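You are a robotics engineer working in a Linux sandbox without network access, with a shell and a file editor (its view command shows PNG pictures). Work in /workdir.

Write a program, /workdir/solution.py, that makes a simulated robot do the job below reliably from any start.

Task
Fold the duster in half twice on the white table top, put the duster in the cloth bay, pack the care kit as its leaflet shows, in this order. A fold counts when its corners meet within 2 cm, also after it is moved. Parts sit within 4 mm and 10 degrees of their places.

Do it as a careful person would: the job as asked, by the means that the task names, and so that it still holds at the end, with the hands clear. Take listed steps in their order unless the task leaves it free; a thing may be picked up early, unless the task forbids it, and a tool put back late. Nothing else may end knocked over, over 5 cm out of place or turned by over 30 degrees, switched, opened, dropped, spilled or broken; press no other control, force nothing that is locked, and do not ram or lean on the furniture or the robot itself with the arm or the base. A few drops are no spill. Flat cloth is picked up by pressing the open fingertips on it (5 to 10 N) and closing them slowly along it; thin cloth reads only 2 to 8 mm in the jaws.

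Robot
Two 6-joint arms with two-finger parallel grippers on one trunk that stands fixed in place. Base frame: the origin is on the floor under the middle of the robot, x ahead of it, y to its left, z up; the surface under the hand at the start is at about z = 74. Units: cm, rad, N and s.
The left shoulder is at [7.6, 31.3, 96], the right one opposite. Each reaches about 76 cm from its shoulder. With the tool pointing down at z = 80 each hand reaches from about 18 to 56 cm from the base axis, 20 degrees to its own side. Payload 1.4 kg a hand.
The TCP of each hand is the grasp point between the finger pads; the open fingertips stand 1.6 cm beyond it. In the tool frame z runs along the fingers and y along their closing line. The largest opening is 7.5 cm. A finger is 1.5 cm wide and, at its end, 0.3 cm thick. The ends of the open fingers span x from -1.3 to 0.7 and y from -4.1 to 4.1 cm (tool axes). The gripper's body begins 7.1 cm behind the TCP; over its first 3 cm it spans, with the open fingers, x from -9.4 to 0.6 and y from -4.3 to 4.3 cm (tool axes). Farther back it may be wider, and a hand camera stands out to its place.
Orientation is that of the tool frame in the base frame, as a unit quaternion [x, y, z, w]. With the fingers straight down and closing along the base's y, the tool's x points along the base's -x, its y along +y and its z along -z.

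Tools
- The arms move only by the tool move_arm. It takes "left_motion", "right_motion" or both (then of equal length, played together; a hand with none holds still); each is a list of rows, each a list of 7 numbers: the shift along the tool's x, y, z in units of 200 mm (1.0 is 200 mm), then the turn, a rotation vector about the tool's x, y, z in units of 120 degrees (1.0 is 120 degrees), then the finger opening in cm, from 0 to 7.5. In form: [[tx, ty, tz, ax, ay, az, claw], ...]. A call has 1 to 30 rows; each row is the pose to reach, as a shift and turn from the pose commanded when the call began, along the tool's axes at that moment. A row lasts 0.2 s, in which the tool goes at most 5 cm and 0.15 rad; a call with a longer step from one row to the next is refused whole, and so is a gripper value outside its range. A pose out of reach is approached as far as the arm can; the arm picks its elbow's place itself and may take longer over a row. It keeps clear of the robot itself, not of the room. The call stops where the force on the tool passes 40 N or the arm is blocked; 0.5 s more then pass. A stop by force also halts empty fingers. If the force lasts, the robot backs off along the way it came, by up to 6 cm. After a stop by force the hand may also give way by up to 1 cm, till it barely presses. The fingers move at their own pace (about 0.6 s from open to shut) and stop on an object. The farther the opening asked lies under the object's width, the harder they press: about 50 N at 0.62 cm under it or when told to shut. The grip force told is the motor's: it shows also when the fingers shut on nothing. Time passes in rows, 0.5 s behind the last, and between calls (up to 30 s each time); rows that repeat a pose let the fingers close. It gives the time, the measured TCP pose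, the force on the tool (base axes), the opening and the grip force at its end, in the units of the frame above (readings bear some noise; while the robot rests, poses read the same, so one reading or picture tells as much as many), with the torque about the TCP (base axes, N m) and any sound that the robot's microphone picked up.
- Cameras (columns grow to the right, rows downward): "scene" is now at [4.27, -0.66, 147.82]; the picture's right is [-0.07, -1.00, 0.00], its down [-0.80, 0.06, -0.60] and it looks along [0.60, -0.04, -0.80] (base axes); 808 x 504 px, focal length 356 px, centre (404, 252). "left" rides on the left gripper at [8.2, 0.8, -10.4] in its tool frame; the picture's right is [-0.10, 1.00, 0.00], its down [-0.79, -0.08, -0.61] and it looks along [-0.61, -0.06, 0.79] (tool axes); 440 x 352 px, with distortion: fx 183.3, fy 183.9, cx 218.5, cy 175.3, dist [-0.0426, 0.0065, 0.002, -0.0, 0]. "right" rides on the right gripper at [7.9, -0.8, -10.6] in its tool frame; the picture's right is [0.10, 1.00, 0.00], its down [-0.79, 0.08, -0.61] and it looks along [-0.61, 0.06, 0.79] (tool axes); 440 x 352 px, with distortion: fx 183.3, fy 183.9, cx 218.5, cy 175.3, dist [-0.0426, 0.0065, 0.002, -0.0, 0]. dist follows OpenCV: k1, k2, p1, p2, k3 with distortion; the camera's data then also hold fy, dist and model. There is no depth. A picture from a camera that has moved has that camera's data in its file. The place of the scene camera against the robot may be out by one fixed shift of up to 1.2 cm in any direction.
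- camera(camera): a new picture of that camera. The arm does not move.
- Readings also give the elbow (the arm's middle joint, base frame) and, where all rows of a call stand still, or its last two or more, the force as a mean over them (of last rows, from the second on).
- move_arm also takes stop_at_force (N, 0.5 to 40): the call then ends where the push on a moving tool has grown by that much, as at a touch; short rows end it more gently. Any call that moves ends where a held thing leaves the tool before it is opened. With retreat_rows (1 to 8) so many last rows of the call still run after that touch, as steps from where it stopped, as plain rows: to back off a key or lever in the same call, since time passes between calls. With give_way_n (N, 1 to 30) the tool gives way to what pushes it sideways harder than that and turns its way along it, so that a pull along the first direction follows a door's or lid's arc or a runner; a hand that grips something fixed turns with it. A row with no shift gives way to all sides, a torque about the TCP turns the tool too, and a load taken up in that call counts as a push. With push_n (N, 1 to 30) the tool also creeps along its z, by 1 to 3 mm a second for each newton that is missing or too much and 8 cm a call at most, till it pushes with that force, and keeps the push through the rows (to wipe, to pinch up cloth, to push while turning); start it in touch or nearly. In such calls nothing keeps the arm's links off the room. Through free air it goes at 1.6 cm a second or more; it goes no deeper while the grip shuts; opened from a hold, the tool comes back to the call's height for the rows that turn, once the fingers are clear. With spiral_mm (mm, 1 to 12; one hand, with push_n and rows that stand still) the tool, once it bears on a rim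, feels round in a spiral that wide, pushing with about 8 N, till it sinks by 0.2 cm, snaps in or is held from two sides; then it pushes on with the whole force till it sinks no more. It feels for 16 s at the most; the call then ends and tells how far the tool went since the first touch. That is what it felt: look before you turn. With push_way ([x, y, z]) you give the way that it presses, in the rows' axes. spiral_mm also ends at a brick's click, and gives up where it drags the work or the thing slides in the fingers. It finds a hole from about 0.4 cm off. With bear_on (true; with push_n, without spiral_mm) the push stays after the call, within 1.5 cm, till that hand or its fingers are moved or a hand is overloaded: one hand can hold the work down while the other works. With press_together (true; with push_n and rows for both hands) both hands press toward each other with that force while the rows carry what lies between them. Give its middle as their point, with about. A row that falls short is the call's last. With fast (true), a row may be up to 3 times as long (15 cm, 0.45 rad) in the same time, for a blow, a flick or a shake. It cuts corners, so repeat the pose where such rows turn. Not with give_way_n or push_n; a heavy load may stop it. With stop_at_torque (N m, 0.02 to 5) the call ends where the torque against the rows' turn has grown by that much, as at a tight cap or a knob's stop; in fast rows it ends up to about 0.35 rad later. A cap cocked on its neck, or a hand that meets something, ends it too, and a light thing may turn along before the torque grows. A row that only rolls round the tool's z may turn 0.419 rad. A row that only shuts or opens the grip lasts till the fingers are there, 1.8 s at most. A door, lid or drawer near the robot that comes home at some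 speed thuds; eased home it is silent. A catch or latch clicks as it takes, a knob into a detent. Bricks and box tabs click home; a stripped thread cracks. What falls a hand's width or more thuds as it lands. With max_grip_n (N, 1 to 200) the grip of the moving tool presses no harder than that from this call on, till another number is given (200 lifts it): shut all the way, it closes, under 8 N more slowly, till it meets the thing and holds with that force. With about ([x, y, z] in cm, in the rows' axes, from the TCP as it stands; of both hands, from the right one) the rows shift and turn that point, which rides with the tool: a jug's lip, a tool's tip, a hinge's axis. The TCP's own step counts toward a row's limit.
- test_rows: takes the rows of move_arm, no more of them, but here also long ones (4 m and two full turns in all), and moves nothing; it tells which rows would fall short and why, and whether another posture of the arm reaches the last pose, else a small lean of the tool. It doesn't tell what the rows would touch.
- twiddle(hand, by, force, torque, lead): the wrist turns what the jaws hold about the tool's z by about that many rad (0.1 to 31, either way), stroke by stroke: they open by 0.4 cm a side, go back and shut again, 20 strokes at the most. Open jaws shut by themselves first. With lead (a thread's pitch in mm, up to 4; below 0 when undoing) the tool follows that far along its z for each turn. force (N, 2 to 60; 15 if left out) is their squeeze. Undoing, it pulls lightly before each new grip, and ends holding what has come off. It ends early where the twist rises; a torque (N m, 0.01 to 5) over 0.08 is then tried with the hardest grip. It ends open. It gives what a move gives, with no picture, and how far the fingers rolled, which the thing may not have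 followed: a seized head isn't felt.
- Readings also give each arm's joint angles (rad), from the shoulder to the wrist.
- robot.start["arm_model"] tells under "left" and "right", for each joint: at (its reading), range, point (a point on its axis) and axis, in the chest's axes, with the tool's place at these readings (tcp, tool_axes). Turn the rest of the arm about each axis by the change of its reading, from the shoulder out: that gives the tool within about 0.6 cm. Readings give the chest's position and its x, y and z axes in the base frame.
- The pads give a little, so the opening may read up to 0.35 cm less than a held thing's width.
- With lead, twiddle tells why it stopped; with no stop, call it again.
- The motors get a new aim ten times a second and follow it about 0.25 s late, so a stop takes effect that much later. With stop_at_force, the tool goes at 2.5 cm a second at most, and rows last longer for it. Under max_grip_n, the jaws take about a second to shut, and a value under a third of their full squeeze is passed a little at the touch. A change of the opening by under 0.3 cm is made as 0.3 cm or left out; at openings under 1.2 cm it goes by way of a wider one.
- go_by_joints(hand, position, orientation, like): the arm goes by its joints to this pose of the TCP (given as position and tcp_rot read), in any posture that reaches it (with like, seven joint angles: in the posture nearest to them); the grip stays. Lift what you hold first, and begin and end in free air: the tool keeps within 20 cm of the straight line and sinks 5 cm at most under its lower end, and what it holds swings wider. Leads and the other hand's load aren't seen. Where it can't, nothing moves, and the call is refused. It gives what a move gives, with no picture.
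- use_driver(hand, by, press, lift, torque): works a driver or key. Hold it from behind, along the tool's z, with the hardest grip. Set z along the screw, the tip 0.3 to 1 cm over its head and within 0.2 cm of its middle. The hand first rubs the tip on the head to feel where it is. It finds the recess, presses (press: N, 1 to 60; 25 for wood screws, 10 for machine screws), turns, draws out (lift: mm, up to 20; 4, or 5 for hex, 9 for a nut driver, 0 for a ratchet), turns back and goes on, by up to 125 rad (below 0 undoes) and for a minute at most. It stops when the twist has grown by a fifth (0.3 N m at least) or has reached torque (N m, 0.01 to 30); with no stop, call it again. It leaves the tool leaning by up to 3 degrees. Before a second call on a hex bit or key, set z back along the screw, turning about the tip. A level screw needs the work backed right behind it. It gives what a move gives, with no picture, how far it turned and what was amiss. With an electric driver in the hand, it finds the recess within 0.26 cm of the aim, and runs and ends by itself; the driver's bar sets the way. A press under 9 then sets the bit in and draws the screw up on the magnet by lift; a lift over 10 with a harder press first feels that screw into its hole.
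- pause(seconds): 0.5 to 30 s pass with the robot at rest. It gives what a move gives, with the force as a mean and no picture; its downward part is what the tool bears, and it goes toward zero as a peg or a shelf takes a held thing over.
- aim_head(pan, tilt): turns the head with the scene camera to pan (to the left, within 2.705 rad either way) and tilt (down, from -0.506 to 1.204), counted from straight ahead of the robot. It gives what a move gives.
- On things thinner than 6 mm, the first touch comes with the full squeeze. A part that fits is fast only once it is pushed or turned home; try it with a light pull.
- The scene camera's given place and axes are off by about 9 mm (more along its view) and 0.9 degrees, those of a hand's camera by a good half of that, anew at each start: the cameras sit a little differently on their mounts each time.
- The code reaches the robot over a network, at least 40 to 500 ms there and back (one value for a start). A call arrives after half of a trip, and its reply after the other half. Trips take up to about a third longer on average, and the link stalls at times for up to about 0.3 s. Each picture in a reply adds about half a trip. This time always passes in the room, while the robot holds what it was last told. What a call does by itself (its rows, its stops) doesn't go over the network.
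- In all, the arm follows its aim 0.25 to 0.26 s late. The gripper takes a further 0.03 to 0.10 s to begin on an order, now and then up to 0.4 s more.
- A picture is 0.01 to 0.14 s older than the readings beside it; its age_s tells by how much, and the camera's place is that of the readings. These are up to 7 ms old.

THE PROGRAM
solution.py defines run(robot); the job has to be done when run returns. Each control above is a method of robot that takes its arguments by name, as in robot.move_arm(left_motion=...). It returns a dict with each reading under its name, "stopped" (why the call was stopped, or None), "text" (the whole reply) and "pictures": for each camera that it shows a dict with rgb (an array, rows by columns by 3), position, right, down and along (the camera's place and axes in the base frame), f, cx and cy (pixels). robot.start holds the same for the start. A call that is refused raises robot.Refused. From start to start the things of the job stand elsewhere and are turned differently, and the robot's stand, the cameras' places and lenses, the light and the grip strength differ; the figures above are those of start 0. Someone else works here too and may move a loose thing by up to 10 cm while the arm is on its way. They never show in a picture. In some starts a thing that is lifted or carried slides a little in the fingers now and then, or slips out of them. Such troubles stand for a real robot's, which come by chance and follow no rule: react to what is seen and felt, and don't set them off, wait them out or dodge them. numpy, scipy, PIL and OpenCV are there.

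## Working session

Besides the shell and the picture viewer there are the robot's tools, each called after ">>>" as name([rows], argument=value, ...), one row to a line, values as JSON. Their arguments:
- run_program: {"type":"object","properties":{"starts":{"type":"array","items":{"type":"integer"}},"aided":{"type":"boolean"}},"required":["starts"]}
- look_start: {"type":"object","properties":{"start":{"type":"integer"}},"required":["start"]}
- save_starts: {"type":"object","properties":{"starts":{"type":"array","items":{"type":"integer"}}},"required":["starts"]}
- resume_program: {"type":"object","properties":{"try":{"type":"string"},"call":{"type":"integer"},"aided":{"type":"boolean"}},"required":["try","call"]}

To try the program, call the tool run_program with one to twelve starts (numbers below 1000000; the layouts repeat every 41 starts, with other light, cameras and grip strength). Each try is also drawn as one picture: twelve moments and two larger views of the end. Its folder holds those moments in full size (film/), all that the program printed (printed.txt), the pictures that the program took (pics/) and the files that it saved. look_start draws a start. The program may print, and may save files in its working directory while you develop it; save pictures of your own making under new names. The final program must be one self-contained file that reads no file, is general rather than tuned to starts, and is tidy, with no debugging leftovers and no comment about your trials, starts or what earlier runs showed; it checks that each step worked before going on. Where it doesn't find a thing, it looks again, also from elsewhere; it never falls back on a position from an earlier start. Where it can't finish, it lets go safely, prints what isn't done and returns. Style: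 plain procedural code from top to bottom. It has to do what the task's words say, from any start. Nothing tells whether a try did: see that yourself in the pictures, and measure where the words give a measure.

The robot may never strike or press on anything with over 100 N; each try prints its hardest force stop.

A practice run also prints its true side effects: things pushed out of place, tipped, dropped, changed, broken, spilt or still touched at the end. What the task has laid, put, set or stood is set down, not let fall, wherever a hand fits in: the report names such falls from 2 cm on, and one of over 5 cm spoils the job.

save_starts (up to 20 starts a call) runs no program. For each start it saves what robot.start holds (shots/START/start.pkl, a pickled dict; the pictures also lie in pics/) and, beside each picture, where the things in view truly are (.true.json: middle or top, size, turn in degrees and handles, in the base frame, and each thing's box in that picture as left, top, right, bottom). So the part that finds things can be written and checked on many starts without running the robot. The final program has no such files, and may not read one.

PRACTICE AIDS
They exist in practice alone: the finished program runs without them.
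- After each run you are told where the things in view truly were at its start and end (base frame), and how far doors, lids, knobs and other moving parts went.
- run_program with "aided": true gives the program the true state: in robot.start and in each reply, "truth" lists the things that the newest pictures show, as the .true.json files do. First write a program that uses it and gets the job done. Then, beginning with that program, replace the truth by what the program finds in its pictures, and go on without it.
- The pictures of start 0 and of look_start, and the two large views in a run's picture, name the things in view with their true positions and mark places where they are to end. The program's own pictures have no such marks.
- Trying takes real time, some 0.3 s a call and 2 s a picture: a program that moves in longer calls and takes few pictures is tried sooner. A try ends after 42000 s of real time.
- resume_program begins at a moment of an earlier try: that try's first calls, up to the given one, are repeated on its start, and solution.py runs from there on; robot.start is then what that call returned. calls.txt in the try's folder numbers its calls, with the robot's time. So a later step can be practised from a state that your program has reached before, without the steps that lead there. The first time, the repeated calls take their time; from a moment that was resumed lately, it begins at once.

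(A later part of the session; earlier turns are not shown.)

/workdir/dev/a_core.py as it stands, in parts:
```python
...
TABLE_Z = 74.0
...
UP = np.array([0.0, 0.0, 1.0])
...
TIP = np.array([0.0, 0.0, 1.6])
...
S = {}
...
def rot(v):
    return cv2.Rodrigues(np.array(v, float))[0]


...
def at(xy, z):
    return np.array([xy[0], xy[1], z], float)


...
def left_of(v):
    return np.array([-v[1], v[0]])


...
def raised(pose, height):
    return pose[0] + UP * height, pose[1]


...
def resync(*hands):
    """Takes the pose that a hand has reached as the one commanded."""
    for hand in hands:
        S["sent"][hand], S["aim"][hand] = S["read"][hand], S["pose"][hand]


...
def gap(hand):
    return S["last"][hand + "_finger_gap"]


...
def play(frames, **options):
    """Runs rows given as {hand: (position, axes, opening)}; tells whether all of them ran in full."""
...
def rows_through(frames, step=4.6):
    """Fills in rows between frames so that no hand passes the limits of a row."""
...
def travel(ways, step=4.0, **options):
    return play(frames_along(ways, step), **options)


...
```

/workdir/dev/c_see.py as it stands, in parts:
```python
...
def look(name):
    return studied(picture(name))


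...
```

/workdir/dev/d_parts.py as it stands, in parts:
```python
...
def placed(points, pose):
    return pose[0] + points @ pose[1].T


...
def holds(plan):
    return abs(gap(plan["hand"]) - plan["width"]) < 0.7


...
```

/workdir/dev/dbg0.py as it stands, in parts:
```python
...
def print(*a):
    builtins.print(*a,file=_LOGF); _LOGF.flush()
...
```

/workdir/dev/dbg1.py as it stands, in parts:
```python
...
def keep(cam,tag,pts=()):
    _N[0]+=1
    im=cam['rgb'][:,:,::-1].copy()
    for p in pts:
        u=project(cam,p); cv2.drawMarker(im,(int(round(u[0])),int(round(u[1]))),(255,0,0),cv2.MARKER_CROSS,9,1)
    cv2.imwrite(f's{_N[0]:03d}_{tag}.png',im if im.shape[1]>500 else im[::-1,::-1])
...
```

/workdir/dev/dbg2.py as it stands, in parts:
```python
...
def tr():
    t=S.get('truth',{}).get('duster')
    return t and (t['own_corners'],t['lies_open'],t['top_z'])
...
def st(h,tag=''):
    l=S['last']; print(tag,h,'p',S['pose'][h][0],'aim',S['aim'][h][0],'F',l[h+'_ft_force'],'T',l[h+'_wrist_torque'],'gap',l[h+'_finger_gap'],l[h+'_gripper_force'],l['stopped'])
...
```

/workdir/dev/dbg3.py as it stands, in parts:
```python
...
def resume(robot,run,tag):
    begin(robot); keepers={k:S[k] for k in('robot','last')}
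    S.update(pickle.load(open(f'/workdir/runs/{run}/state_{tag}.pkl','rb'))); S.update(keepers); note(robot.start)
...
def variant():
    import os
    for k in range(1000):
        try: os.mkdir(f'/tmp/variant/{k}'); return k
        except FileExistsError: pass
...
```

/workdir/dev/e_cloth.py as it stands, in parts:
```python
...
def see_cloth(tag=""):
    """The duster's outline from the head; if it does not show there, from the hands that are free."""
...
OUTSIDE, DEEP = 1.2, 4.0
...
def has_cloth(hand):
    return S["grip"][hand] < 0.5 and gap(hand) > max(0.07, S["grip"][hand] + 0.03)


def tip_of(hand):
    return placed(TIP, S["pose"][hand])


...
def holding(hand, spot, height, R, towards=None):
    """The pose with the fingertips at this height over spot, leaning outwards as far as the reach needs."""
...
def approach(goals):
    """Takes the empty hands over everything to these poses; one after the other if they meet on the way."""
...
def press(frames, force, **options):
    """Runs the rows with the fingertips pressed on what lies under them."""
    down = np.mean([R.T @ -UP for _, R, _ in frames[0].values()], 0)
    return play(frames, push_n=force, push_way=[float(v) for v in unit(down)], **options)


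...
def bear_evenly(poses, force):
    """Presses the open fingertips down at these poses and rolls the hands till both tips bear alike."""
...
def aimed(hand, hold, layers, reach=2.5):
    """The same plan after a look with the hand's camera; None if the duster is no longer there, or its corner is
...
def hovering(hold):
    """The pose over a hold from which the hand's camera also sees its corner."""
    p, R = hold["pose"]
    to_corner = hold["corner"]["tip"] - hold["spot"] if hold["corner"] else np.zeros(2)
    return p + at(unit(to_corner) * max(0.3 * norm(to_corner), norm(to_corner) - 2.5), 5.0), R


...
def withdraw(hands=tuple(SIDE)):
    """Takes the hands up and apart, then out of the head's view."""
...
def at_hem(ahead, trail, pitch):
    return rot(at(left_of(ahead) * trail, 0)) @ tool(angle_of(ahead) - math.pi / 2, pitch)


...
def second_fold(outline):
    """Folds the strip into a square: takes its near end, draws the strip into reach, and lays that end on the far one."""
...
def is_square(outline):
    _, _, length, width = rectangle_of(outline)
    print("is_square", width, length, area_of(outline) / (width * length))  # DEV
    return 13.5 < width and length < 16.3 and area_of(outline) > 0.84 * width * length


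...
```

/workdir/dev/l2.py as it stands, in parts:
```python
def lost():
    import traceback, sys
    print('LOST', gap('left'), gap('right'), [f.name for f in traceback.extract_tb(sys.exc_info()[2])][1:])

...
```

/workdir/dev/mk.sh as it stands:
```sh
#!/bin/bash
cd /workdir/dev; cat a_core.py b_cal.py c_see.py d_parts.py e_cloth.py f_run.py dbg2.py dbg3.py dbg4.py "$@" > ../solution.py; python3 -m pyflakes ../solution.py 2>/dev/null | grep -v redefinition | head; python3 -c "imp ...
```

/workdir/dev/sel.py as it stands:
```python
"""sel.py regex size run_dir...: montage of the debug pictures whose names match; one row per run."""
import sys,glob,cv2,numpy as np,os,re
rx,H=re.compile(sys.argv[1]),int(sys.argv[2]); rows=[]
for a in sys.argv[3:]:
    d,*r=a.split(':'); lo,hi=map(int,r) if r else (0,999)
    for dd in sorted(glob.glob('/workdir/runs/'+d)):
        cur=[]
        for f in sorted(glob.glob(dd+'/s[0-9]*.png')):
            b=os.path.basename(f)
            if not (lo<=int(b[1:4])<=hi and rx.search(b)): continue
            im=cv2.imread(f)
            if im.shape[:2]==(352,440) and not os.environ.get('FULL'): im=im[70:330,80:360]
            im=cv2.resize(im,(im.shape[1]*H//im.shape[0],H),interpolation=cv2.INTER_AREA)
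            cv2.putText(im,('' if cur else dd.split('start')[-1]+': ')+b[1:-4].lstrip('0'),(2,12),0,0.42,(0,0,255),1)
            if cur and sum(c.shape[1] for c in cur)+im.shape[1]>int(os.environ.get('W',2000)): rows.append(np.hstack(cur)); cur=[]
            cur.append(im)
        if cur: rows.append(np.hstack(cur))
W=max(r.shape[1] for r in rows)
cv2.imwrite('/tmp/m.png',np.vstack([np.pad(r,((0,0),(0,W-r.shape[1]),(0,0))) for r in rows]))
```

```bash
cd /workdir/dev; cat > x4.py <<'EOF'

_take_up = take_up
_pinch = pinch
V = [0]

def plough(hand, hold, stations):
    inward = hold["still"]; along = -left_of(inward)
    edge, behind, level = hold["spot"] - inward * (2.6 - OUTSIDE) / 2, np.zeros(3), TABLE_Z

    def pose(depth, height, lean, opening=4.0):
        R = rot(at(lean * along, 0)) @ hold["pose"][1]
        outer = at(edge + depth * inward, level + height) + behind
        return outer + R[:, 1] * np.sign(R[:2, 1] @ inward) * opening / 2 - R @ TIP, R, float(opening)

    def outer():
        R = S['pose'][hand][1]
        q = tip_of(hand) - R[:, 1] * np.sign(R[:2, 1] @ inward) * gap(hand) / 2
        return np.array([(q[:2] - edge) @ inward, q[2] - TABLE_Z])

    play(rows_through([{hand: pose(-1.4, up, 0.12)} for up in (3.0, 1.2, 0.8, 0.8)], 3.0))
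    behind = np.clip(S["aim"][hand][0] - S["pose"][hand][0], -0.8, 0.8) * [1, 1, 0.5]
    play([{hand: pose(-1.4, 0.5, 0.12)}] * 2)
    press([{hand: (*raised(S['aim'][hand], -0.04 * k), 4.0)} for k in range(1, 6)], 3)
    level = TABLE_Z + outer()[1]; behind[2] = 0
    print('touch', outer(), S['last'][hand + '_ft_force'])
    for group in stations:
        ok = play(rows_through([{hand: pose(*s)} for s in group], 0.4))
        print('plough', group[-1], ok, outer(), S['last'][hand + '_ft_force']); keep(look(hand), 'pl')
    play([{hand: pose(*stations[-1][-1], opening)} for opening in (*np.arange(4, 0.3, -0.4), 0, 0, 0)])
    print('shut', outer(), gap(hand)); keep(look(hand), 'shut')
    play(rows_through([{hand: (*raised(S["aim"][hand], 3.0), 0.0)}] * 2, 2.0))
    print('up', outer(), gap(hand)); keep(look(hand), 'up')


def take_up(holds, force=6, layers=1):
    if layers != 2: return _take_up(holds, force, layers)
    v = V[0]
    if v in (2, 3):
        globals()['pinch'] = lambda h, f, lead: _pinch(h, f, {2: 1.0, 3: 1.6}[v])
        return _take_up(holds, force, layers)
    hold = holds['right']; S['grip']['right'] = 4.0
    approach({'right': hovering(hold)})
    hold = aimed('right', hold, 2)
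    inward = hold['still']; ahead = -left_of(inward)
    if v == 1:
        S['grip']['left'] = 0.0
        pin = holding('left', hold['corner']['tip'] + 4 * ahead + 11.5 * inward, 0.5, at_hem(ahead, 0, 0.7))
        approach({'left': raised(pin, 4)})
        play(rows_through([{'left': (*raised(pin, up), 0.0)} for up in (1.5, 0, -0.8, -0.8)], 1.0)); st('left', 'pin')
    plough('right', hold, [[(-1.2, -0.1, .12), (0.8, -0.1, .12)], [(1.3, .5, .25), (1.8, 1, .4)], [(2.3, 1.2, .55)], [(2.8, .9, .6), (3.3, .6, .6)]])
    if v == 1:
        travel({'left': [(pin[0] + [0, 3, 6], pin[1])]}); withdraw(['left'])
    if not has_cloth('right'): raise LostHold


def run(robot):
    V[0] = v = variant(); 
    name, tag = {True: ('185_start3', 'turned47'), False: ('185_start9', 'turned45')}[v < 100]
    V[0] = v % 100
    resume(robot, name, tag); resync('left', 'right'); print('VARIANT', v)
    try:
        second_fold(see_cloth('b'))
        withdraw(); o = see_cloth('packet'); is_square(o)
    except LostHold:
        lost()
EOF
./mk.sh l2.py x4.py; rm -rf /tmp/variant; mkdir /tmp/variant; grep -n "pause" ../runs/185_start3/calls.txt | head; grep -n "MARK\|START\|TENT\|RELEASED\|pinch right" ../runs/185_start3/log.txt | cut -c1-220; grep -n "MARK\|START\|TENT\|RELEASED\|pinch right" ../runs/185_start9/log.txt | cut -c1-220
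```

```text
11:11 9.7 s pause
15:15 14.0 s pause
19:19 18.7 s pause
23:23 22.2 s pause
27:27 26.1 s pause
31:31 29.8 s pause
35:35 34.5 s pause
39:39 38.8 s pause
279:279 357.6 s pause
335:335 460.4 s pause
61: 231.0    pinch right [33.79 -7.65] open 5.2 down [-0.14 -0.17 -0.16] got [-0.29 -0.   -0.14] gap 0.18 (0, [0.0, -0.9, -2.7])
72: 275.6    pinch right [ 52.43 -10.86] open 5.2 down [-0.26 -0.08 -0.17] got [ 0.16 -0.03 -0.18] gap 0.26 (1, [-0.8, -2.0, -0.5])
91: 319.9    pinch right [ 31.32 -13.4 ] open 5.2 down [-0.11 -0.11 -0.12] got [ 2.02 -0.62 -0.06] gap 0.22 (0, [-0.4, -3.3, 2.1])
103: 357.6 MARK edge27
119: 381.1    pinch right [ 31.82 -16.12] open 5.2 down [-0.04 -0.1  -0.14] got [ 2.1   0.32 -0.12] gap 0.22 (1, [0.1, -1.4, 0.1])
144: 460.4 MARK turned47
146: 460.4 START (-0.1 0.3 0.7) (-29.1 0.2 1.1) (-28.8 1.0 0.0) max 29.1
152: 477.4    pinch right [34.8  -6.19] open 3.8 down [-0.28 -0.06 -0.18] got [-0.39  1.73 -0.09] gap 0.22 (2, [-2.0, 9.8, -1.5])
154: 481.1 TENT [ 0.05 -0.94] [[0.1, 0.2], [-0.5, -1.4]]
166: 513.9 RELEASED (-1.7 0.8 0.1) (1.3 -0.4 0.0) (-0.9 1.5 0.8) max 3.2
168: 524.8 MARK packet61
180: 572.5 MARK packet65
189: 592.4    pinch right [ 36.2  -26.48] open 6.2 down [-0.39 -0.33 -0.14] got [-1.39  1.92 -0.04] gap 0.22 (1, [-8.8, 10.8, -2.3])
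195: 609.1 MARK bay69
207: 629.0    pinch right [ 40.97 -38.78] open 4.6 down [-0.08  0.15  0.02] got [-0.39 -0.05  0.04] gap 0.15 (0, [-3.0, 1.3, -2.4])
231: 719.6    pinch right [ 49.78 -15.86] open 5.2 down [-0.15 -0.01 -0.15] got [-0.19  0.12 -0.19] gap 0.3 (3, [2.9, -2.2, 0.8])
250: 771.6    pinch right [ 31.62 -11.63] open 5.2 down [-0.   -0.05 -0.06] got [ 0.25  0.13 -0.04] gap 0.22 (0, [-2.1, -0.0, -0.6])
270: 848.9    pinch right [32.58 -7.96] open 5.2 down [-0.13 -0.19 -0.22] got [-0.08 -0.02 -0.24] gap 0.18 (1, [0.2, 0.4, 0.1])
281: 902.1    pinch right [ 46.72 -10.24] open 5.2 down [-0.3  -0.09 -0.12] got [-0.3  -0.02 -0.17] gap 0.22 (0, [0.4, 3.1, -0.9])
300: 951.9    pinch right [ 31.5 -13.3] open 5.2 down [-0.05 -0.19 -0.14] got [ 1.56 -0.68 -0.12] gap 0.15 (2, [-0.1, -0.1, 1.3])
312: 990.0 MARK edge97
328:1013.1    pinch right [ 27.14 -12.77] open 5.2 down [-0.06 -0.27 -0.09] got [ 2.14  0.14 -0.06] gap 0.22 (1, [-0.1, 0.0, 1.5])
68: 258.7    pinch right [ 45.33 -21.58] open 4.6 down [-0.04 -0.15  0.61] got [-0.29 -0.02  0.59] gap 0.83 (0, [-1.9, 4.4, -2.7])
88: 333.6    pinch right [ 41.76 -11.58] open 5.2 down [ 0.   -0.09  0.11] got [ 0.13 -0.04  0.12] gap 0.23 (2, [0.3, -1.1, 3.1])
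107: 388.6    pinch right [38.66 -4.66] open 5.2 down [-0.06 -0.06  0.27] got [0.48 0.78 0.35] gap 0.18 (1, [0.1, -1.3, -2.5])
112: 415.2 MARK edge25
126: 437.4    pinch right [ 35.96 -15.76] open 5.2 down [ 0.07 -0.02  0.14] got [1.67 0.08 0.17] gap 0.2 (2, [0.2, -1.3, -0.3])
151: 519.9 MARK turned45
153: 519.9 START (0.7 0.3 0.4) (-28.0 0.1 0.9) (-28.7 0.3 -0.4) max 29.3
161: 540.2    pinch right [35.17 -5.75] open 3.8 down [-0.33  0.03  0.2 ] got [0.46 1.47 0.3 ] gap 0.2 (3, [-0.8, 11.2, -0.9])
163: 544.1 TENT [ 1.85 -1.31] [[-1.0, 0.5], [-2.1, 0.3]]
175: 579.5 RELEASED (0.8 0.3 0.4) (3.6 -2.6 -0.4) (3.0 -3.0 -0.2) max 4.5
177: 590.5 MARK packet59
194: 646.3    pinch right [ 33.23 -11.76] open 5.2 down [-0.09 -0.03  0.17] got [-0.14  0.19  0.2 ] gap 0.2 (2, [-0.6, -2.7, 0.9])
209: 696.2    pinch right [ 46.55 -13.38] open 5.2 down [-0.06 -0.    0.39] got [-0.24 -0.1   0.35] gap 0.2 (2, [-1.3, -7.6, -0.4])
226: 754.1    pinch right [ 47.21 -19.39] open 5.2 down [ 0.13 -0.02  0.19] got [-0.32 -0.25  0.25] gap 0.23 (2, [0.7, 2.2, -1.8])
242: 839.3    pinch right [ 37.07 -12.71] open 5.2 down [-0.04 -0.07  0.14] got [-0.36 -0.01  0.23] gap 0.22 (2, [0.0, -3.2, 0.4])
259: 897.9    pinch right [ 50.86 -17.82] open 5.2 down [-0.03 -0.05  0.14] got [ 0.22 -0.08  0.15] gap 0.2 (2, [0.9, -2.0, 0.3])
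271: 944.1    pinch right [35.66 -5.77] open 5.2 down [0.2  0.04 0.14] got [ 2.3  -0.19  0.2 ] gap 0.18 (3, [0.0, 0.4, 0.2])
276: 966.1 MARK edge77
292: 991.4    pinch right [ 43.7 -10.2] open 5.2 down [-0.05 -0.08  0.15] got [1.97 1.08 0.2 ] gap 0.2 (2, [0.8, -1.4, -0.4])
303:1032.2 MARK edge84
311:1056.2    pinch right [28.69 -9.89] open 5.2 down [ 0.09 -0.1   0.16] got [ 1.74 -0.57  0.21] gap 0.18 (1, [0.1, 0.7, 1.3])
```

```bash
cd /workdir/dev; python3 - <<'EOF'
s=open('x4.py').read()
a=s.index("def run(robot):")
s=s[:a]+'''def variant(name):
    import os
    for k in range(1000):
        try: os.mkdir(f'/tmp/variant/{name}_{k}'); return k
        except FileExistsError: pass

def run(robot):
    name, tag = {460: ('185_start3', 'turned47'), 520: ('185_start9', 'turned45')}[int(round(robot.start['time'], -1))]
    V[0] = v = variant(name)
    resume(robot, name, tag); resync('left', 'right'); print('VARIANT', v)
    try:
        second_fold(see_cloth('b'))
        withdraw(); o = see_cloth('packet'); is_square(o)
    except LostHold:
        lost()
'''
open('x4.py','w').write(s)
EOF
./mk.sh l2.py x4.py; grep pause ../runs/185_start9/calls.txt | sed -n 9,11p
```

```text
285 415.2 s pause
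336 519.9 s pause
377 590.5 s pause
```

>>> resume_program(try="185_start3", call=335, aided=true)

```text
start 3: the program ran to its end; ended at 482 s after 18 calls; force stops 0; side effects: none; picture: runs/186_start3/film.png
truly, at the start (base frame, cm): duster middle [41.4, -12.6, 76.3], its own corners [[35.3, -12.5, 74.1], [38.0, -22.5, 74.1], [36.0, -12.8, 78.3], [43.4, -1.0, 74.1]], 23% lying open; white table top top [51.0, -12.0, 74.0], turned -90.0 degrees; cloth bay top [44.5, -44.5, 74.4], turned -90.0 degrees; worktop oil bottle middle [43.5, 22.1, 79.6], turned 58.0 degrees; green beeswax tin middle [58.4, 14.6, 76.3], turned -46.0 degrees; touch up pot middle [21.3, 33.6, 76.9], turned 46.0 degrees; cork block middle [27.5, 25.6, 77.7], turned -114.0 degrees; brown filler stick middle [71.5, 26.5, 77.0], turned 82.0 degrees; white filler stick middle [46.7, 13.8, 77.0], turned -99.0 degrees; black filler stick middle [62.8, 26.2, 77.0], turned 148.0 degrees; yellow filler stick middle [29.0, 3.0, 77.0], turned -102.0 degrees; folded shorts middle [36.0, 68.8, 76.4], turned -89.0 degrees; folded shorts middle [35.4, 67.9, 74.8], turned -91.0 degrees; care kit caddy middle [38.1, -44.5, 75.7], turned -90.0 degrees
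truly, at the end (base frame, cm): duster middle [47.9, 0.3, 74.1], its own corners [[63.5, 3.7, 74.1], [63.4, 3.8, 74.9], [35.7, 9.9, 75.2], [36.0, 10.4, 74.1]], 52% lying open; white table top top [51.0, -12.0, 74.0], turned -90.0 degrees; worktop oil bottle middle [33.5, 37.6, 79.6], turned 85.0 degrees; green beeswax tin middle [53.7, 37.4, 76.3], turned -21.0 degrees; touch up pot middle [21.3, 33.6, 76.9], turned 46.0 degrees; cork block middle [44.1, 32.9, 77.7], turned -85.0 degrees; brown filler stick middle [71.5, 26.5, 77.0], turned 82.0 degrees; white filler stick middle [41.0, 40.4, 77.0], turned -72.0 degrees; black filler stick middle [62.8, 26.2, 77.0], turned 148.0 degrees; yellow filler stick middle [31.8, 28.6, 77.0], turned -92.0 degrees; folded shorts middle [36.0, 68.8, 76.4], turned -89.0 degrees; folded shorts middle [35.4, 67.9, 74.8], turned -91.0 degrees; care kit caddy middle [38.1, -44.5, 75.7], turned -90.0 degrees
```

>>> resume_program(try="185_start9", call=336, aided=true)

```text
start 9: the program ran to its end; ended at 591 s after 45 calls; force stops 0; side effects: none; picture: runs/187_start9/film.png
truly, at the start (base frame, cm): duster middle [46.4, -18.3, 76.2], its own corners [[41.6, -18.1, 74.1], [44.7, -27.9, 74.1], [39.1, -16.8, 77.1], [54.7, -7.0, 74.1]], 21% lying open; white table top top [51.0, -17.0, 74.0], turned -90.0 degrees; cloth bay top [44.5, -49.5, 74.4], turned -90.0 degrees; worktop oil bottle middle [61.0, 15.2, 79.6], turned 125.0 degrees; green beeswax tin middle [61.8, 27.5, 76.3], turned -39.0 degrees; touch up pot middle [48.6, 19.8, 76.9], turned 40.0 degrees; cork block middle [43.2, 5.3, 77.7], turned 29.0 degrees; brown filler stick middle [38.8, 16.2, 77.0], turned -14.0 degrees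; white filler stick middle [54.3, 7.5, 77.0], turned 112.0 degrees; black filler stick middle [33.5, 22.1, 77.0], turned -97.0 degrees; yellow filler stick middle [37.0, -0.3, 77.0], turned 32.0 degrees; folded shorts middle [36.0, 63.8, 76.4], turned -89.0 degrees; folded shorts middle [35.4, 62.9, 74.8], turned -91.0 degrees; care kit caddy middle [38.1, -49.5, 75.7], turned -90.0 degrees; level middle [56.5, 70.0, 75.8], turned -84.0 degrees
truly, at the end (base frame, cm): duster middle [34.4, 3.8, 74.5], its own corners [[45.3, 6.1, 75.2], [37.1, 10.9, 74.4], [37.8, 11.0, 74.6], [46.2, 6.1, 74.1]], 31% lying open; white table top top [51.0, -17.0, 74.0], turned -90.0 degrees; cloth bay top [44.5, -49.5, 74.4], turned -90.0 degrees; worktop oil bottle middle [32.8, 35.5, 79.6], turned 153.0 degrees; green beeswax tin middle [61.8, 27.5, 76.3], turned -39.0 degrees; touch up pot middle [45.5, 26.7, 76.9], turned 49.0 degrees; cork block middle [52.9, 33.9, 77.7], turned 94.0 degrees; brown filler stick middle [27.6, 28.2, 77.0], turned -3.0 degrees; white filler stick middle [40.8, 29.5, 77.0], turned 180.0 degrees; black filler stick middle [42.8, 35.6, 77.0], turned -80.0 degrees; yellow filler stick middle [36.4, 26.7, 77.0], turned 84.0 degrees; care kit caddy middle [38.1, -49.5, 75.7], turned -90.0 degrees; folded shorts middle [36.0, 63.8, 76.4], turned -89.0 degrees; folded shorts middle [35.4, 62.9, 74.8], turned -91.0 degrees
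```

```bash
cd /workdir/dev; cut -c1-230 ../runs/186_start3/log.txt; cut -c1-230 ../runs/187_start9/log.txt; W=1900 python3 sel.py 'corner|pl|shut|up|tent' 250 186_start3:0:9 187_start9:0:9
```

```text
 460.4 VARIANT 0
 460.4 top 1 b ([[63.0, 4.2, 74.1], [62.9, 4.5, 74.8], [34.1, 7.2, 75.2], [34.4, 7.9, 74.1]], 0.52, 75.2) area 425 [0.8, 28.9, 1.3, 28.8, 29.1, 28.7]
 460.4 START (-0.1 0.3 0.7) (-29.1 0.1 1.1) (-28.8 0.9 0.0) max 29.1
 464.8 corner right 0.82 [32.23 -6.75] [-0.2  0.2] 0.00 (2, array([ 2.4, 13.8])) 
 469.4 touch [-1.59 -0.08] [-1.4, -1.2, 4.7]
 471.7 plough (0.8, -0.1, 0.12) True [-1.33 -0.12] [-0.3, -5.1, 6.8]
 473.6 plough (1.8, 1, 0.4) True [1.31 0.11] [0.7, 0.5, 0.7]
 474.9 plough (2.3, 1.2, 0.55) True [2.1  0.16] [0.4, 0.0, -0.1]
 476.7 plough (3.3, 0.6, 0.6) True [3.01 0.11] [-1.4, -1.3, 0.4]
 480.1 shut [3.54 0.21] 0.0
 481.7 up [3.15 2.42] 0.0
 481.7 LOST 0.0 0.0 ['second_fold', 'take_both_layers', 'take_up']
 519.9 VARIANT 0
 519.9 top 1 b ([[33.9, 7.8, 74.1], [62.3, 3.9, 74.5], [63.0, 4.1, 74.9], [34.5, 7.5, 75.4]], 0.51, 75.4) area 426 [28.7, 0.8, 28.7, 1.5, 29.3, 28.0]
 519.9 START (0.7 0.3 0.4) (-28.0 0.1 0.9) (-28.7 0.3 -0.4) max 29.3
 524.5 corner right 0.82 [32.42 -6.2 ] [0.  0.1] 0.00 (3, array([ 2.5, 13.7])) 
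 529.3 touch [-1.57  0.31] [-0.1, -0.5, 4.7]
 531.5 plough (0.8, -0.1, 0.12) True [-1.38  0.3 ] [-0.8, -4.5, 4.4]
 533.5 plough (1.8, 1, 0.4) True [1.37 0.57] [0.5, 0.6, 0.0]
 535.0 plough (2.3, 1.2, 0.55) True [2.18 0.62] [2.2, 0.7, -1.1]
 536.8 plough (3.3, 0.6, 0.6) True [3.15 0.51] [-0.9, -0.3, 2.1]
 540.5 shut [3.8  0.94] 0.36
 542.1 up [3.22 2.89] 0.34
 545.8 top 9 tent ([[32.6, 5.7, 74.9], [61.2, 3.4, 74.6], [62.0, 3.6, 74.9], [33.7, 5.9, 76.9]], 0.42, 83.2) area 165 [28.7, 0.9, 28.5, 2.3, 29.5, 27.7]
 545.8 TENT [ 2.22 -2.06] [[-2.1, -0.4], [-3.1, -0.8]]
 556.6 behind [ 0.25 -0.14 -0.3 ]
 556.6 SHOW ready top/bot [[0.1, 2.8, 2.8], [-0.7, 3.9, 0.1]] L [2.9 5.7 4. ] K [4.8 8.4 7.9] in tool [[2.0, -3.0, -2.1], [2.1, -5.2, -0.0]] F 0.0 5.92 0.34 far [[27.7, 1.5, 0.6], [28.5, 1.2, 0.9]]
 559.1 SHOW in top/bot [[1.6, 1.3, 4.1], [2.4, 6.1, 0.1]] L [6.4 5.8 2.9] K [4.8 8.4 7.9] in tool [[1.6, -3.3, -5.6], [-0.2, -4.9, 0.2]] F 0.3 5.92 0.34 far [[27.7, 1.5, 0.6], [28.5, 1.2, 0.9]]
 563.6 SHOW shut top/bot [[3.7, 0.9, 6.7], [7.0, 5.4, 1.2]] L [5.9 6.1 2.7] K [4.2 9.  7.6] in tool [[1.6, 0.9, -6.6], [1.6, -0.1, 1.1]] F 2.6 0.23 0.34 far [[27.7, 1.5, 0.6], [28.5, 1.2, 0.9]]
 569.1 SHOW lay top/bot [[-10.5, 2.4, 21.2], [-10.9, 3.0, 13.4]] L [-10.7   4.2  15. ] K [-10.5   9.1  15.1] in tool [[-0.1, 0.1, -6.4], [1.6, -0.2, 1.2]] F -4.8 0.23 0.32 far [[2.5, -2.6, 0.6], [3.3, -2.9, 0.8]]
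 569.1 corner left 0.55 [41.94  7.56] [0. 0.] 0.00 (2, array([-4. ,  3.5])) 
 573.8 SHOW lay top/bot [[1.4, 2.8, 13.0], [-1.5, 3.4, 5.7]] L [-0.9  4.3  7.2] K [-0.7  9.5  7.4] in tool [[-0.4, 0.2, -6.4], [1.4, -0.1, 1.3]] F -2.7 0.23 0.34 far [[2.5, -2.6, 0.6], [3.3, -2.9, 0.9]]
 573.8 corner left 0.55 [41.94  7.56] [0. 0.] 0.00 (2, array([-4. ,  3.5])) 
 576.5 SHOW lay top/bot [[5.7, 2.9, 9.2], [2.3, 3.5, 2.2]] L [3.  4.5 3.7] K [3.3 9.7 4. ] in tool [[-0.3, 0.1, -6.3], [1.4, -0.0, 1.3]] F -2.3 0.23 0.32 far [[2.6, -2.7, 0.6], [3.3, -2.8, 0.9]]
 576.5 corner left 0.55 [41.94  7.56] [0. 0.] 0.00 (3, array([-2.3, -2.6])) 
 579.0 SHOW down top/bot [[7.9, 2.7, 7.3], [4.5, 3.5, 0.4]] L [5.3 4.3 1.9] K [5.5 9.5 2.2] in tool [[-0.3, 0.1, -6.2], [1.3, -0.1, 1.3]] F -0.4 0.23 0.32 far [[2.9, -2.8, 0.6], [3.7, -3.0, 0.8]]
 581.6 RELEASED (0.7 0.2 0.2) (9.6 -3.6 -0.3) (8.7 -3.7 0.7) max 10.3
 591.0 top 21 packet ([[45.3, 6.1, 75.2], [37.1, 10.9, 74.4], [37.8, 11.0, 74.6], [46.2, 6.1, 74.1]], 0.31, 76.9) area 245 [9.5, 0.7, 9.7, 1.4, 9.0, 10.3]
 591.0 is_square 15.584579467773438 18.490970611572266 0.8509327989486151
```

View /tmp/m.png

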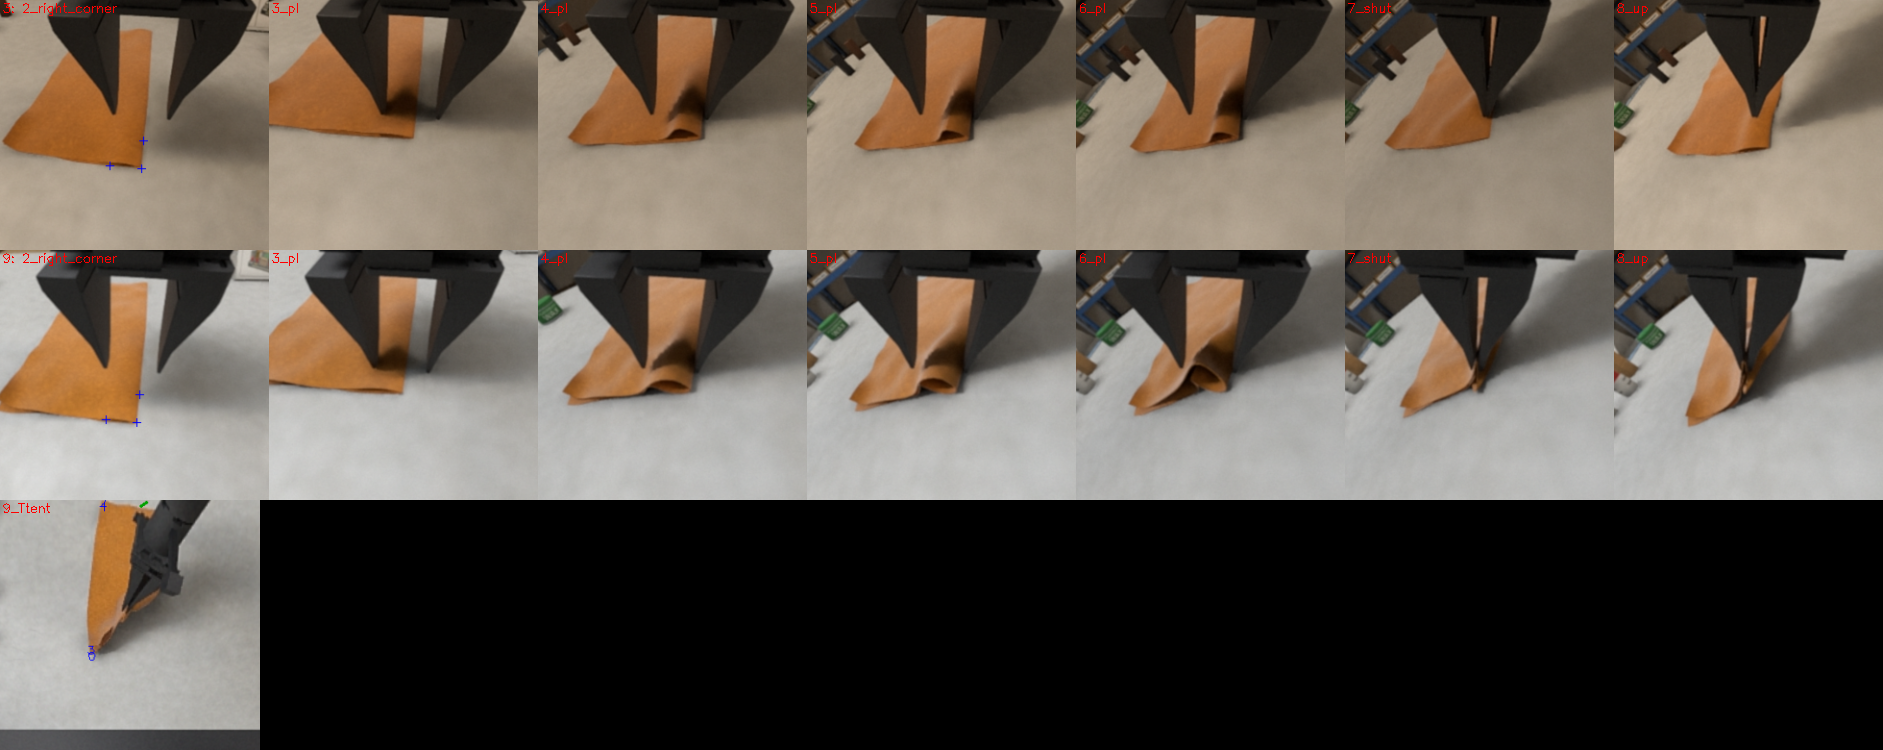

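```bash
cd /workdir/dev; cat > x4.py <<'EOF'

VARIANTS = [dict(lead=1.6), dict(lead=0.8, roll=0.04), dict(lead=0.5), dict(lead=0.6, roll=0.08), dict(lead=2.4)]
V = {}
_pinch, _bear = pinch, bear_evenly

def hems(tag):
    keep(look('right'), tag)
    C = np.array(tr()[0])[S['layers']]
    S.setdefault('C0', C)
    print('HEMS', tag, 'top', (C - S['C0'])[2].round(1), 'bottom', (C - S['C0'])[3].round(1), 'tip', tip_of('right'), S['last']['right_ft_force'], S['last']['right_wrist_torque'], gap('right'))

def pinch(holds, force, lead):
    hand = 'right'; hold = holds[hand]; pose, opening = hold['pose'], hold['opening']; lead = V['lead']; force = V.get('force', force)
    play(rows_through([{hand: (*raised(pose, up), opening)} for up in (3.0, 1.2, 0.8)], 3.0))
    behind = np.clip(S["aim"][hand][0] - S["pose"][hand][0], -0.8, 0.8)
    play([{hand: (pose[0] + behind * [1, 1, 0.5] + UP * 0.5, pose[1], opening)}] * 2)
    bear_evenly({hand: pose}, force)
    hems('down')
    roll = rot(at(V.get('roll', 0) * left_of(hold['still']), 0))
    p, R = S['aim'][hand]; tip = placed(TIP, (p, R)); R = roll @ R; p = tip - R @ TIP
    opening = min(opening, gap(hand))
    shares = [0, 0] + [*np.linspace(0, 1, round(opening / 0.4) + 1), 1]
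    press([{hand: (p + at(hold["still"] * (lead + share * opening / 2), -0.04 * (k + 1)), R, float(opening * (1 - share)))} for k, share in enumerate(shares)], force)
    print('got', tip_of(hand) - placed(TIP, pose))
    hems('shut')
    play(rows_through([{hand: (*raised(S["aim"][hand], 4.0), 0.0)}] * 2, 2.0))
    hems('up')
    raise Failed

def variant(name):
    import os
    for k in range(1000):
        try: os.mkdir(f'/tmp/variant/{name}_{k}'); return k
        except FileExistsError: pass

def run(robot):
    name, tag = {460: ('185_start3', 'turned47'), 520: ('185_start9', 'turned45')}[int(round(robot.start['time'], -1))]
    V.update(VARIANTS[variant(name)])
    resume(robot, name, tag); resync('left', 'right'); print('VARIANT', V)
    try:
        second_fold(see_cloth('b'))
        withdraw(); o = see_cloth('packet'); is_square(o)
    except (LostHold, Failed):
        lost()
EOF
./mk.sh l2.py x4.py; rm -rf /tmp/variant; mkdir /tmp/variant
```

```text
(no output)
```

>>> resume_program(try="185_start3", call=335, aided=true)

```text
start 3: the program ran to its end; ended at 480 s after 15 calls; force stops 0; side effects: ck cloth is still touched; picture: runs/188_start3/film.png
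truly, at the start (base frame, cm): duster middle [41.4, -12.6, 76.3], its own corners [[35.3, -12.5, 74.1], [38.0, -22.5, 74.1], [36.0, -12.8, 78.3], [43.4, -1.0, 74.1]], 23% lying open; white table top top [51.0, -12.0, 74.0], turned -90.0 degrees; cloth bay top [44.5, -44.5, 74.4], turned -90.0 degrees; worktop oil bottle middle [43.5, 22.1, 79.6], turned 58.0 degrees; green beeswax tin middle [58.4, 14.6, 76.3], turned -46.0 degrees; touch up pot middle [21.3, 33.6, 76.9], turned 46.0 degrees; cork block middle [27.5, 25.6, 77.7], turned -114.0 degrees; brown filler stick middle [71.5, 26.5, 77.0], turned 82.0 degrees; white filler stick middle [46.7, 13.8, 77.0], turned -99.0 degrees; black filler stick middle [62.8, 26.2, 77.0], turned 148.0 degrees; yellow filler stick middle [29.0, 3.0, 77.0], turned -102.0 degrees; folded shorts middle [36.0, 68.8, 76.4], turned -89.0 degrees; folded shorts middle [35.4, 67.9, 74.8], turned -91.0 degrees; care kit caddy middle [38.1, -44.5, 75.7], turned -90.0 degrees
truly, at the end (base frame, cm): duster middle [46.0, -0.3, 74.5], its own corners [[61.8, 3.2, 74.1], [61.4, 3.7, 74.7], [32.2, 7.3, 74.6], [33.6, 9.0, 74.1]], 48% lying open; worktop oil bottle middle [33.5, 37.6, 79.6], turned 85.0 degrees; green beeswax tin middle [53.7, 37.4, 76.3], turned -21.0 degrees; touch up pot middle [21.3, 33.6, 76.9], turned 46.0 degrees; cork block middle [44.1, 32.9, 77.7], turned -85.0 degrees; brown filler stick middle [71.5, 26.5, 77.0], turned 82.0 degrees; white filler stick middle [41.0, 40.4, 77.0], turned -72.0 degrees; black filler stick middle [62.8, 26.2, 77.0], turned 148.0 degrees; yellow filler stick middle [31.8, 28.6, 77.0], turned -92.0 degrees; folded shorts middle [36.0, 68.8, 76.4], turned -89.0 degrees; folded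 shorts middle [35.4, 67.9, 74.8], turned -91.0 degrees; care kit caddy middle [38.1, -44.5, 75.7], turned -90.0 degrees
```

>>> resume_program(try="185_start3", call=335, aided=true)

```text
start 3: the program ran to its end; ended at 481 s after 16 calls; force stops 0; side effects: none; picture: runs/189_start3/film.png
truly, at the start (base frame, cm): duster middle [41.4, -12.6, 76.3], its own corners [[35.3, -12.5, 74.1], [38.0, -22.5, 74.1], [36.0, -12.8, 78.3], [43.4, -1.0, 74.1]], 23% lying open; white table top top [51.0, -12.0, 74.0], turned -90.0 degrees; cloth bay top [44.5, -44.5, 74.4], turned -90.0 degrees; worktop oil bottle middle [43.5, 22.1, 79.6], turned 58.0 degrees; green beeswax tin middle [58.4, 14.6, 76.3], turned -46.0 degrees; touch up pot middle [21.3, 33.6, 76.9], turned 46.0 degrees; cork block middle [27.5, 25.6, 77.7], turned -114.0 degrees; brown filler stick middle [71.5, 26.5, 77.0], turned 82.0 degrees; white filler stick middle [46.7, 13.8, 77.0], turned -99.0 degrees; black filler stick middle [62.8, 26.2, 77.0], turned 148.0 degrees; yellow filler stick middle [29.0, 3.0, 77.0], turned -102.0 degrees; folded shorts middle [36.0, 68.8, 76.4], turned -89.0 degrees; folded shorts middle [35.4, 67.9, 74.8], turned -91.0 degrees; care kit caddy middle [38.1, -44.5, 75.7], turned -90.0 degrees
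truly, at the end (base frame, cm): duster middle [47.6, -0.6, 74.1], its own corners [[62.9, 4.2, 74.1], [62.8, 4.4, 74.9], [34.4, 7.8, 75.2], [34.7, 8.3, 74.1]], 52% lying open; worktop oil bottle middle [33.5, 37.6, 79.6], turned 85.0 degrees; green beeswax tin middle [53.7, 37.4, 76.3], turned -21.0 degrees; touch up pot middle [21.3, 33.6, 76.9], turned 46.0 degrees; cork block middle [44.1, 32.9, 77.7], turned -85.0 degrees; brown filler stick middle [71.5, 26.5, 77.0], turned 82.0 degrees; white filler stick middle [41.0, 40.4, 77.0], turned -72.0 degrees; black filler stick middle [62.8, 26.2, 77.0], turned 148.0 degrees; yellow filler stick middle [31.8, 28.6, 77.0], turned -92.0 degrees; folded shorts middle [36.0, 68.8, 76.4], turned -89.0 degrees; folded shorts middle [35.4, 67.9, 74.8], turned -91.0 degrees; care kit caddy middle [38.1, -44.5, 75.7], turned -90.0 degrees
```

>>> resume_program(try="185_start3", call=335, aided=true)

```text
start 3: the program ran to its end; ended at 479 s after 14 calls; force stops 0; side effects: ck cloth is still touched; picture: runs/190_start3/film.png
truly, at the start (base frame, cm): duster middle [41.4, -12.6, 76.3], its own corners [[35.3, -12.5, 74.1], [38.0, -22.5, 74.1], [36.0, -12.8, 78.3], [43.4, -1.0, 74.1]], 23% lying open; white table top top [51.0, -12.0, 74.0], turned -90.0 degrees; cloth bay top [44.5, -44.5, 74.4], turned -90.0 degrees; worktop oil bottle middle [43.5, 22.1, 79.6], turned 58.0 degrees; green beeswax tin middle [58.4, 14.6, 76.3], turned -46.0 degrees; touch up pot middle [21.3, 33.6, 76.9], turned 46.0 degrees; cork block middle [27.5, 25.6, 77.7], turned -114.0 degrees; brown filler stick middle [71.5, 26.5, 77.0], turned 82.0 degrees; white filler stick middle [46.7, 13.8, 77.0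], turned -99.0 degrees; black filler stick middle [62.8, 26.2, 77.0], turned 148.0 degrees; yellow filler stick middle [29.0, 3.0, 77.0], turned -102.0 degrees; folded shorts middle [36.0, 68.8, 76.4], turned -89.0 degrees; folded shorts middle [35.4, 67.9, 74.8], turned -91.0 degrees; care kit caddy middle [38.1, -44.5, 75.7], turned -90.0 degrees
truly, at the end (base frame, cm): duster middle [46.1, -1.0, 74.6], its own corners [[61.9, 3.3, 74.1], [60.5, 4.2, 74.8], [31.3, 3.8, 74.6], [33.6, 7.8, 74.1]], 48% lying open; worktop oil bottle middle [33.5, 37.6, 79.6], turned 85.0 degrees; green beeswax tin middle [53.7, 37.4, 76.3], turned -21.0 degrees; touch up pot middle [21.3, 33.6, 76.9], turned 46.0 degrees; cork block middle [44.1, 32.9, 77.7], turned -85.0 degrees; brown filler stick middle [71.5, 26.5, 77.0], turned 82.0 degrees; white filler stick middle [41.0, 40.4, 77.0], turned -72.0 degrees; black filler stick middle [62.8, 26.2, 77.0], turned 148.0 degrees; yellow filler stick middle [31.8, 28.6, 77.0], turned -92.0 degrees; folded shorts middle [36.0, 68.8, 76.4], turned -89.0 degrees; folded shorts middle [35.4, 67.9, 74.8], turned -91.0 degrees; care kit caddy middle [38.1, -44.5, 75.7], turned -90.0 degrees
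```

>>> resume_program(try="185_start9", call=336, aided=true)

```text
start 9: the program ran to its end; ended at 541 s after 15 calls; force stops 0; side effects: none; picture: runs/191_start9/film.png
truly, at the start (base frame, cm): duster middle [46.4, -18.3, 76.2], its own corners [[41.6, -18.1, 74.1], [44.7, -27.9, 74.1], [39.1, -16.8, 77.1], [54.7, -7.0, 74.1]], 21% lying open; white table top top [51.0, -17.0, 74.0], turned -90.0 degrees; cloth bay top [44.5, -49.5, 74.4], turned -90.0 degrees; worktop oil bottle middle [61.0, 15.2, 79.6], turned 125.0 degrees; green beeswax tin middle [61.8, 27.5, 76.3], turned -39.0 degrees; touch up pot middle [48.6, 19.8, 76.9], turned 40.0 degrees; cork block middle [43.2, 5.3, 77.7], turned 29.0 degrees; brown filler stick middle [38.8, 16.2, 77.0], turned -14.0 degrees; white filler stick middle [54.3, 7.5, 77.0], turned 112.0 degrees; black filler stick middle [33.5, 22.1, 77.0], turned -97.0 degrees; yellow filler stick middle [37.0, -0.3, 77.0], turned 32.0 degrees; folded shorts middle [36.0, 63.8, 76.4], turned -89.0 degrees; folded shorts middle [35.4, 62.9, 74.8], turned -91.0 degrees; care kit caddy middle [38.1, -49.5, 75.7], turned -90.0 degrees; level middle [56.5, 70.0, 75.8], turned -84.0 degrees
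truly, at the end (base frame, cm): duster middle [47.5, -0.2, 74.2], its own corners [[34.4, 9.2, 74.1], [62.3, 3.5, 74.6], [63.0, 3.7, 74.9], [34.9, 8.8, 75.4]], 51% lying open; white table top top [51.0, -17.0, 74.0], turned -90.0 degrees; worktop oil bottle middle [32.8, 35.5, 79.6], turned 153.0 degrees; green beeswax tin middle [61.8, 27.5, 76.3], turned -39.0 degrees; touch up pot middle [45.5, 26.7, 76.9], turned 49.0 degrees; cork block middle [52.9, 33.9, 77.7], turned 94.0 degrees; brown filler stick middle [27.6, 28.2, 77.0], turned -3.0 degrees; white filler stick middle [40.8, 29.5, 77.0], turned 180.0 degrees; black filler stick middle [42.8, 35.6, 77.0], turned -80.0 degrees; yellow filler stick middle [36.4, 26.7, 77.0], turned 84.0 degrees; folded shorts middle [36.0, 63.8, 76.4], turned -89.0 degrees; folded shorts middle [35.4, 62.9, 74.8], turned -91.0 degrees
```

>>> resume_program(try="185_start9", call=336, aided=true)

```text
start 9: the program ran to its end; ended at 538 s after 13 calls; force stops 0; side effects: ck cloth is still touched; picture: runs/192_start9/film.png
truly, at the start (base frame, cm): duster middle [46.4, -18.3, 76.2], its own corners [[41.6, -18.1, 74.1], [44.7, -27.9, 74.1], [39.1, -16.8, 77.1], [54.7, -7.0, 74.1]], 21% lying open; white table top top [51.0, -17.0, 74.0], turned -90.0 degrees; cloth bay top [44.5, -49.5, 74.4], turned -90.0 degrees; worktop oil bottle middle [61.0, 15.2, 79.6], turned 125.0 degrees; green beeswax tin middle [61.8, 27.5, 76.3], turned -39.0 degrees; touch up pot middle [48.6, 19.8, 76.9], turned 40.0 degrees; cork block middle [43.2, 5.3, 77.7], turned 29.0 degrees; brown filler stick middle [38.8, 16.2, 77.0], turned -14.0 degrees; white filler stick middle [54.3, 7.5, 77.0],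 turned 112.0 degrees; black filler stick middle [33.5, 22.1, 77.0], turned -97.0 degrees; yellow filler stick middle [37.0, -0.3, 77.0], turned 32.0 degrees; folded shorts middle [36.0, 63.8, 76.4], turned -89.0 degrees; folded shorts middle [35.4, 62.9, 74.8], turned -91.0 degrees; care kit caddy middle [38.1, -49.5, 75.7], turned -90.0 degrees; level middle [56.5, 70.0, 75.8], turned -84.0 degrees
truly, at the end (base frame, cm): duster middle [46.9, -0.6, 74.5], its own corners [[33.5, 8.5, 74.1], [61.7, 2.6, 74.6], [62.5, 2.7, 74.9], [34.0, 8.0, 75.1]], 48% lying open; white table top top [51.0, -17.0, 74.0], turned -90.0 degrees; worktop oil bottle middle [32.8, 35.5, 79.6], turned 153.0 degrees; green beeswax tin middle [61.8, 27.5, 76.3], turned -39.0 degrees; touch up pot middle [45.5, 26.7, 76.9], turned 49.0 degrees; cork block middle [52.9, 33.9, 77.7], turned 94.0 degrees; brown filler stick middle [27.6, 28.2, 77.0], turned -3.0 degrees; white filler stick middle [40.8, 29.5, 77.0], turned 180.0 degrees; black filler stick middle [42.8, 35.6, 77.0], turned -80.0 degrees; yellow filler stick middle [36.4, 26.7, 77.0], turned 84.0 degrees; folded shorts middle [36.0, 63.8, 76.4], turned -89.0 degrees; folded shorts middle [35.4, 62.9, 74.8], turned -91.0 degrees
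```

```bash
cd /workdir/dev; for r in ../runs/18[89]* ../runs/19*; do echo $r; grep "VARIANT\|HEMS\|got\|bear" $r/log.txt | cut -c1-200; done; W=1900 python3 sel.py 'shut|up' 290 $(cd ../runs; ls -d 18[89]* 19*)
```

```text
../runs/188_start3
 460.4 VARIANT {'lead': 1.6}
 469.6    bear right 0.54 7.2 [-0.17 -0.2 ]
 470.9    bear right 0.80 6.7 [-0.2  -0.16]
 472.1    bear right 0.87 7.8 [-0.2  -0.15]
 473.4    bear right 0.58 7.6 [-0.17 -0.07]
 474.6    bear right -0.45 9.1 [-0.17 -0.06]
 474.6 HEMS down top [0. 0. 0.] bottom [0. 0. 0.] tip [34.71 -6.19 73.93] [-0.1, -1.6, 9.1] [-0.07, 0.08, 0.02] 3.77
 478.2 got [ 0.28  2.99 -0.1 ]
 478.2 HEMS shut top [-1.   0.4 -0.5] bottom [-0.1  1.2  0. ] tip [35.17 -3.14 73.99] [-0.1, -2.6, 7.2] [0.0, 0.04, 0.03] 0.22
 479.7 HEMS up top [-1.9  0.1 -0.6] bottom [-0.8  1.2  0. ] tip [34.47 -3.34 75.88] [0.0, -0.4, -1.2] [0.0, 0.02, -0.01] 0.22
../runs/189_start3
 460.4 VARIANT {'lead': 0.8, 'roll': 0.04}
 469.6    bear right 0.57 7.6 [-0.15 -0.13]
 470.8    bear right 0.82 7.8 [-0.14 -0.14]
 472.1    bear right 0.73 7.0 [-0.14 -0.09]
 473.3    bear right 0.77 9.3 [-0.13 -0.08]
 474.6    bear right -0.47 8.5 [-0.12 -0.06]
 475.9    bear right -0.38 8.5 [-0.12 -0.06]
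 475.9 HEMS down top [0. 0. 0.] bottom [0. 0. 0.] tip [34.67 -6.19 73.94] [0.0, -1.8, 8.5] [-0.06, 0.02, -0.01] 3.77
 479.4 got [ 0.1   2.06 -0.08]
 479.4 HEMS shut top [ 0.1  0.3 -0.1] bottom [0.2 0.2 0. ] tip [34.88 -4.07 74.01] [0.0, -2.6, 7.3] [-0.02, 0.06, 0.01] 0.0
 480.9 HEMS up top [0.3 0.6 0. ] bottom [0.3 0.5 0. ] tip [34.24 -4.11 75.84] [0.1, 0.3, -0.1] [0.02, -0.01, 0.01] 0.0
../runs/190_start3
 460.4 VARIANT {'lead': 0.5}
 469.6    bear right 0.77 6.7 [-0.2  -0.18]
 470.8    bear right 0.95 7.0 [-0.19 -0.18]
 472.1    bear right 0.75 8.2 [-0.23 -0.14]
 473.3    bear right 0.03 8.6 [-0.09  0.01]
 473.3 HEMS down top [0. 0. 0.] bottom [0. 0. 0.] tip [34.69 -6.12 73.91] [0.3, -0.2, 8.6] [0.01, 0.05, 0.01] 3.77
 477.4 got [-0.24  2.11 -0.08]
 477.4 HEMS shut top [-2.5 -3.  -0.6] bottom [-0.3  0.7  0. ] tip [34.54 -4.02 74.  ] [-0.7, -0.9, 5.5] [-0.05, 0.02, -0.03] 0.18
 478.9 HEMS up top [-2.8 -3.5 -0.5] bottom [-0.8  0.   0. ] tip [34.29 -4.22 76.43] [0.1, -0.3, -1.6] [0.01, 0.01, -0.03] 0.18
../runs/191_start9
 519.9 VARIANT {'lead': 1.6}
 529.5    bear right 1.00 6.5 [-0.13 -0.05]
 530.9    bear right 1.00 8.3 [-0.1  -0.07]
 532.2    bear right -0.87 8.5 [-0.1 -0.1]
 533.6    bear right -0.52 6.4 [-0.14 -0.02]
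 534.9    bear right -0.37 8.1 [-0.11 -0.06]
 534.9 HEMS down top [0. 0. 0.] bottom [0. 0. 0.] tip [35.08 -5.81 74.3 ] [-0.9, -1.1, 8.1] [-0.05, 0.06, -0.02] 3.8
 538.6 got [0.2  2.61 0.31]
 538.6 HEMS shut top [0.2 1.1 0. ] bottom [0.3 1.1 0. ] tip [35.4  -3.14 74.4 ] [-0.9, -3.9, 7.0] [-0.01, 0.07, 0.04] 0.14
 540.7 HEMS up top [0.4 1.3 0. ] bottom [0.5 1.4 0. ] tip [34.89 -3.1  76.16] [1.7, -0.9, 0.3] [-0.04, -0.01, 0.01] 0.0
../runs/192_start9
 519.9 VARIANT {'lead': 0.8, 'roll': 0.04}
 529.6    bear right 0.70 6.5 [-0.13 -0.08]
 530.9    bear right 0.99 6.8 [-0.11 -0.1 ]
 532.2    bear right 0.09 9.0 [-0.13 -0.1 ]
 532.2 HEMS down top [0. 0. 0.] bottom [0. 0. 0.] tip [35.07 -5.85 74.29] [0.5, -1.7, 9.0] [0.02, 0.04, 0.0] 3.8
 535.9 got [-0.5   2.3   0.31]
 535.9 HEMS shut top [ 0.   0.9 -0.2] bottom [0.2 1.2 0. ] tip [34.69 -3.45 74.4 ] [0.2, -1.0, 3.8] [0.0, 0.05, 0.0] 0.18
 537.6 HEMS up top [-0.5  0.5 -0.3] bottom [-0.4  0.7  0. ] tip [34.51 -3.56 76.78] [-0.4, -0.4, 0.4] [0.02, 0.02, 0.02] 0.18
```

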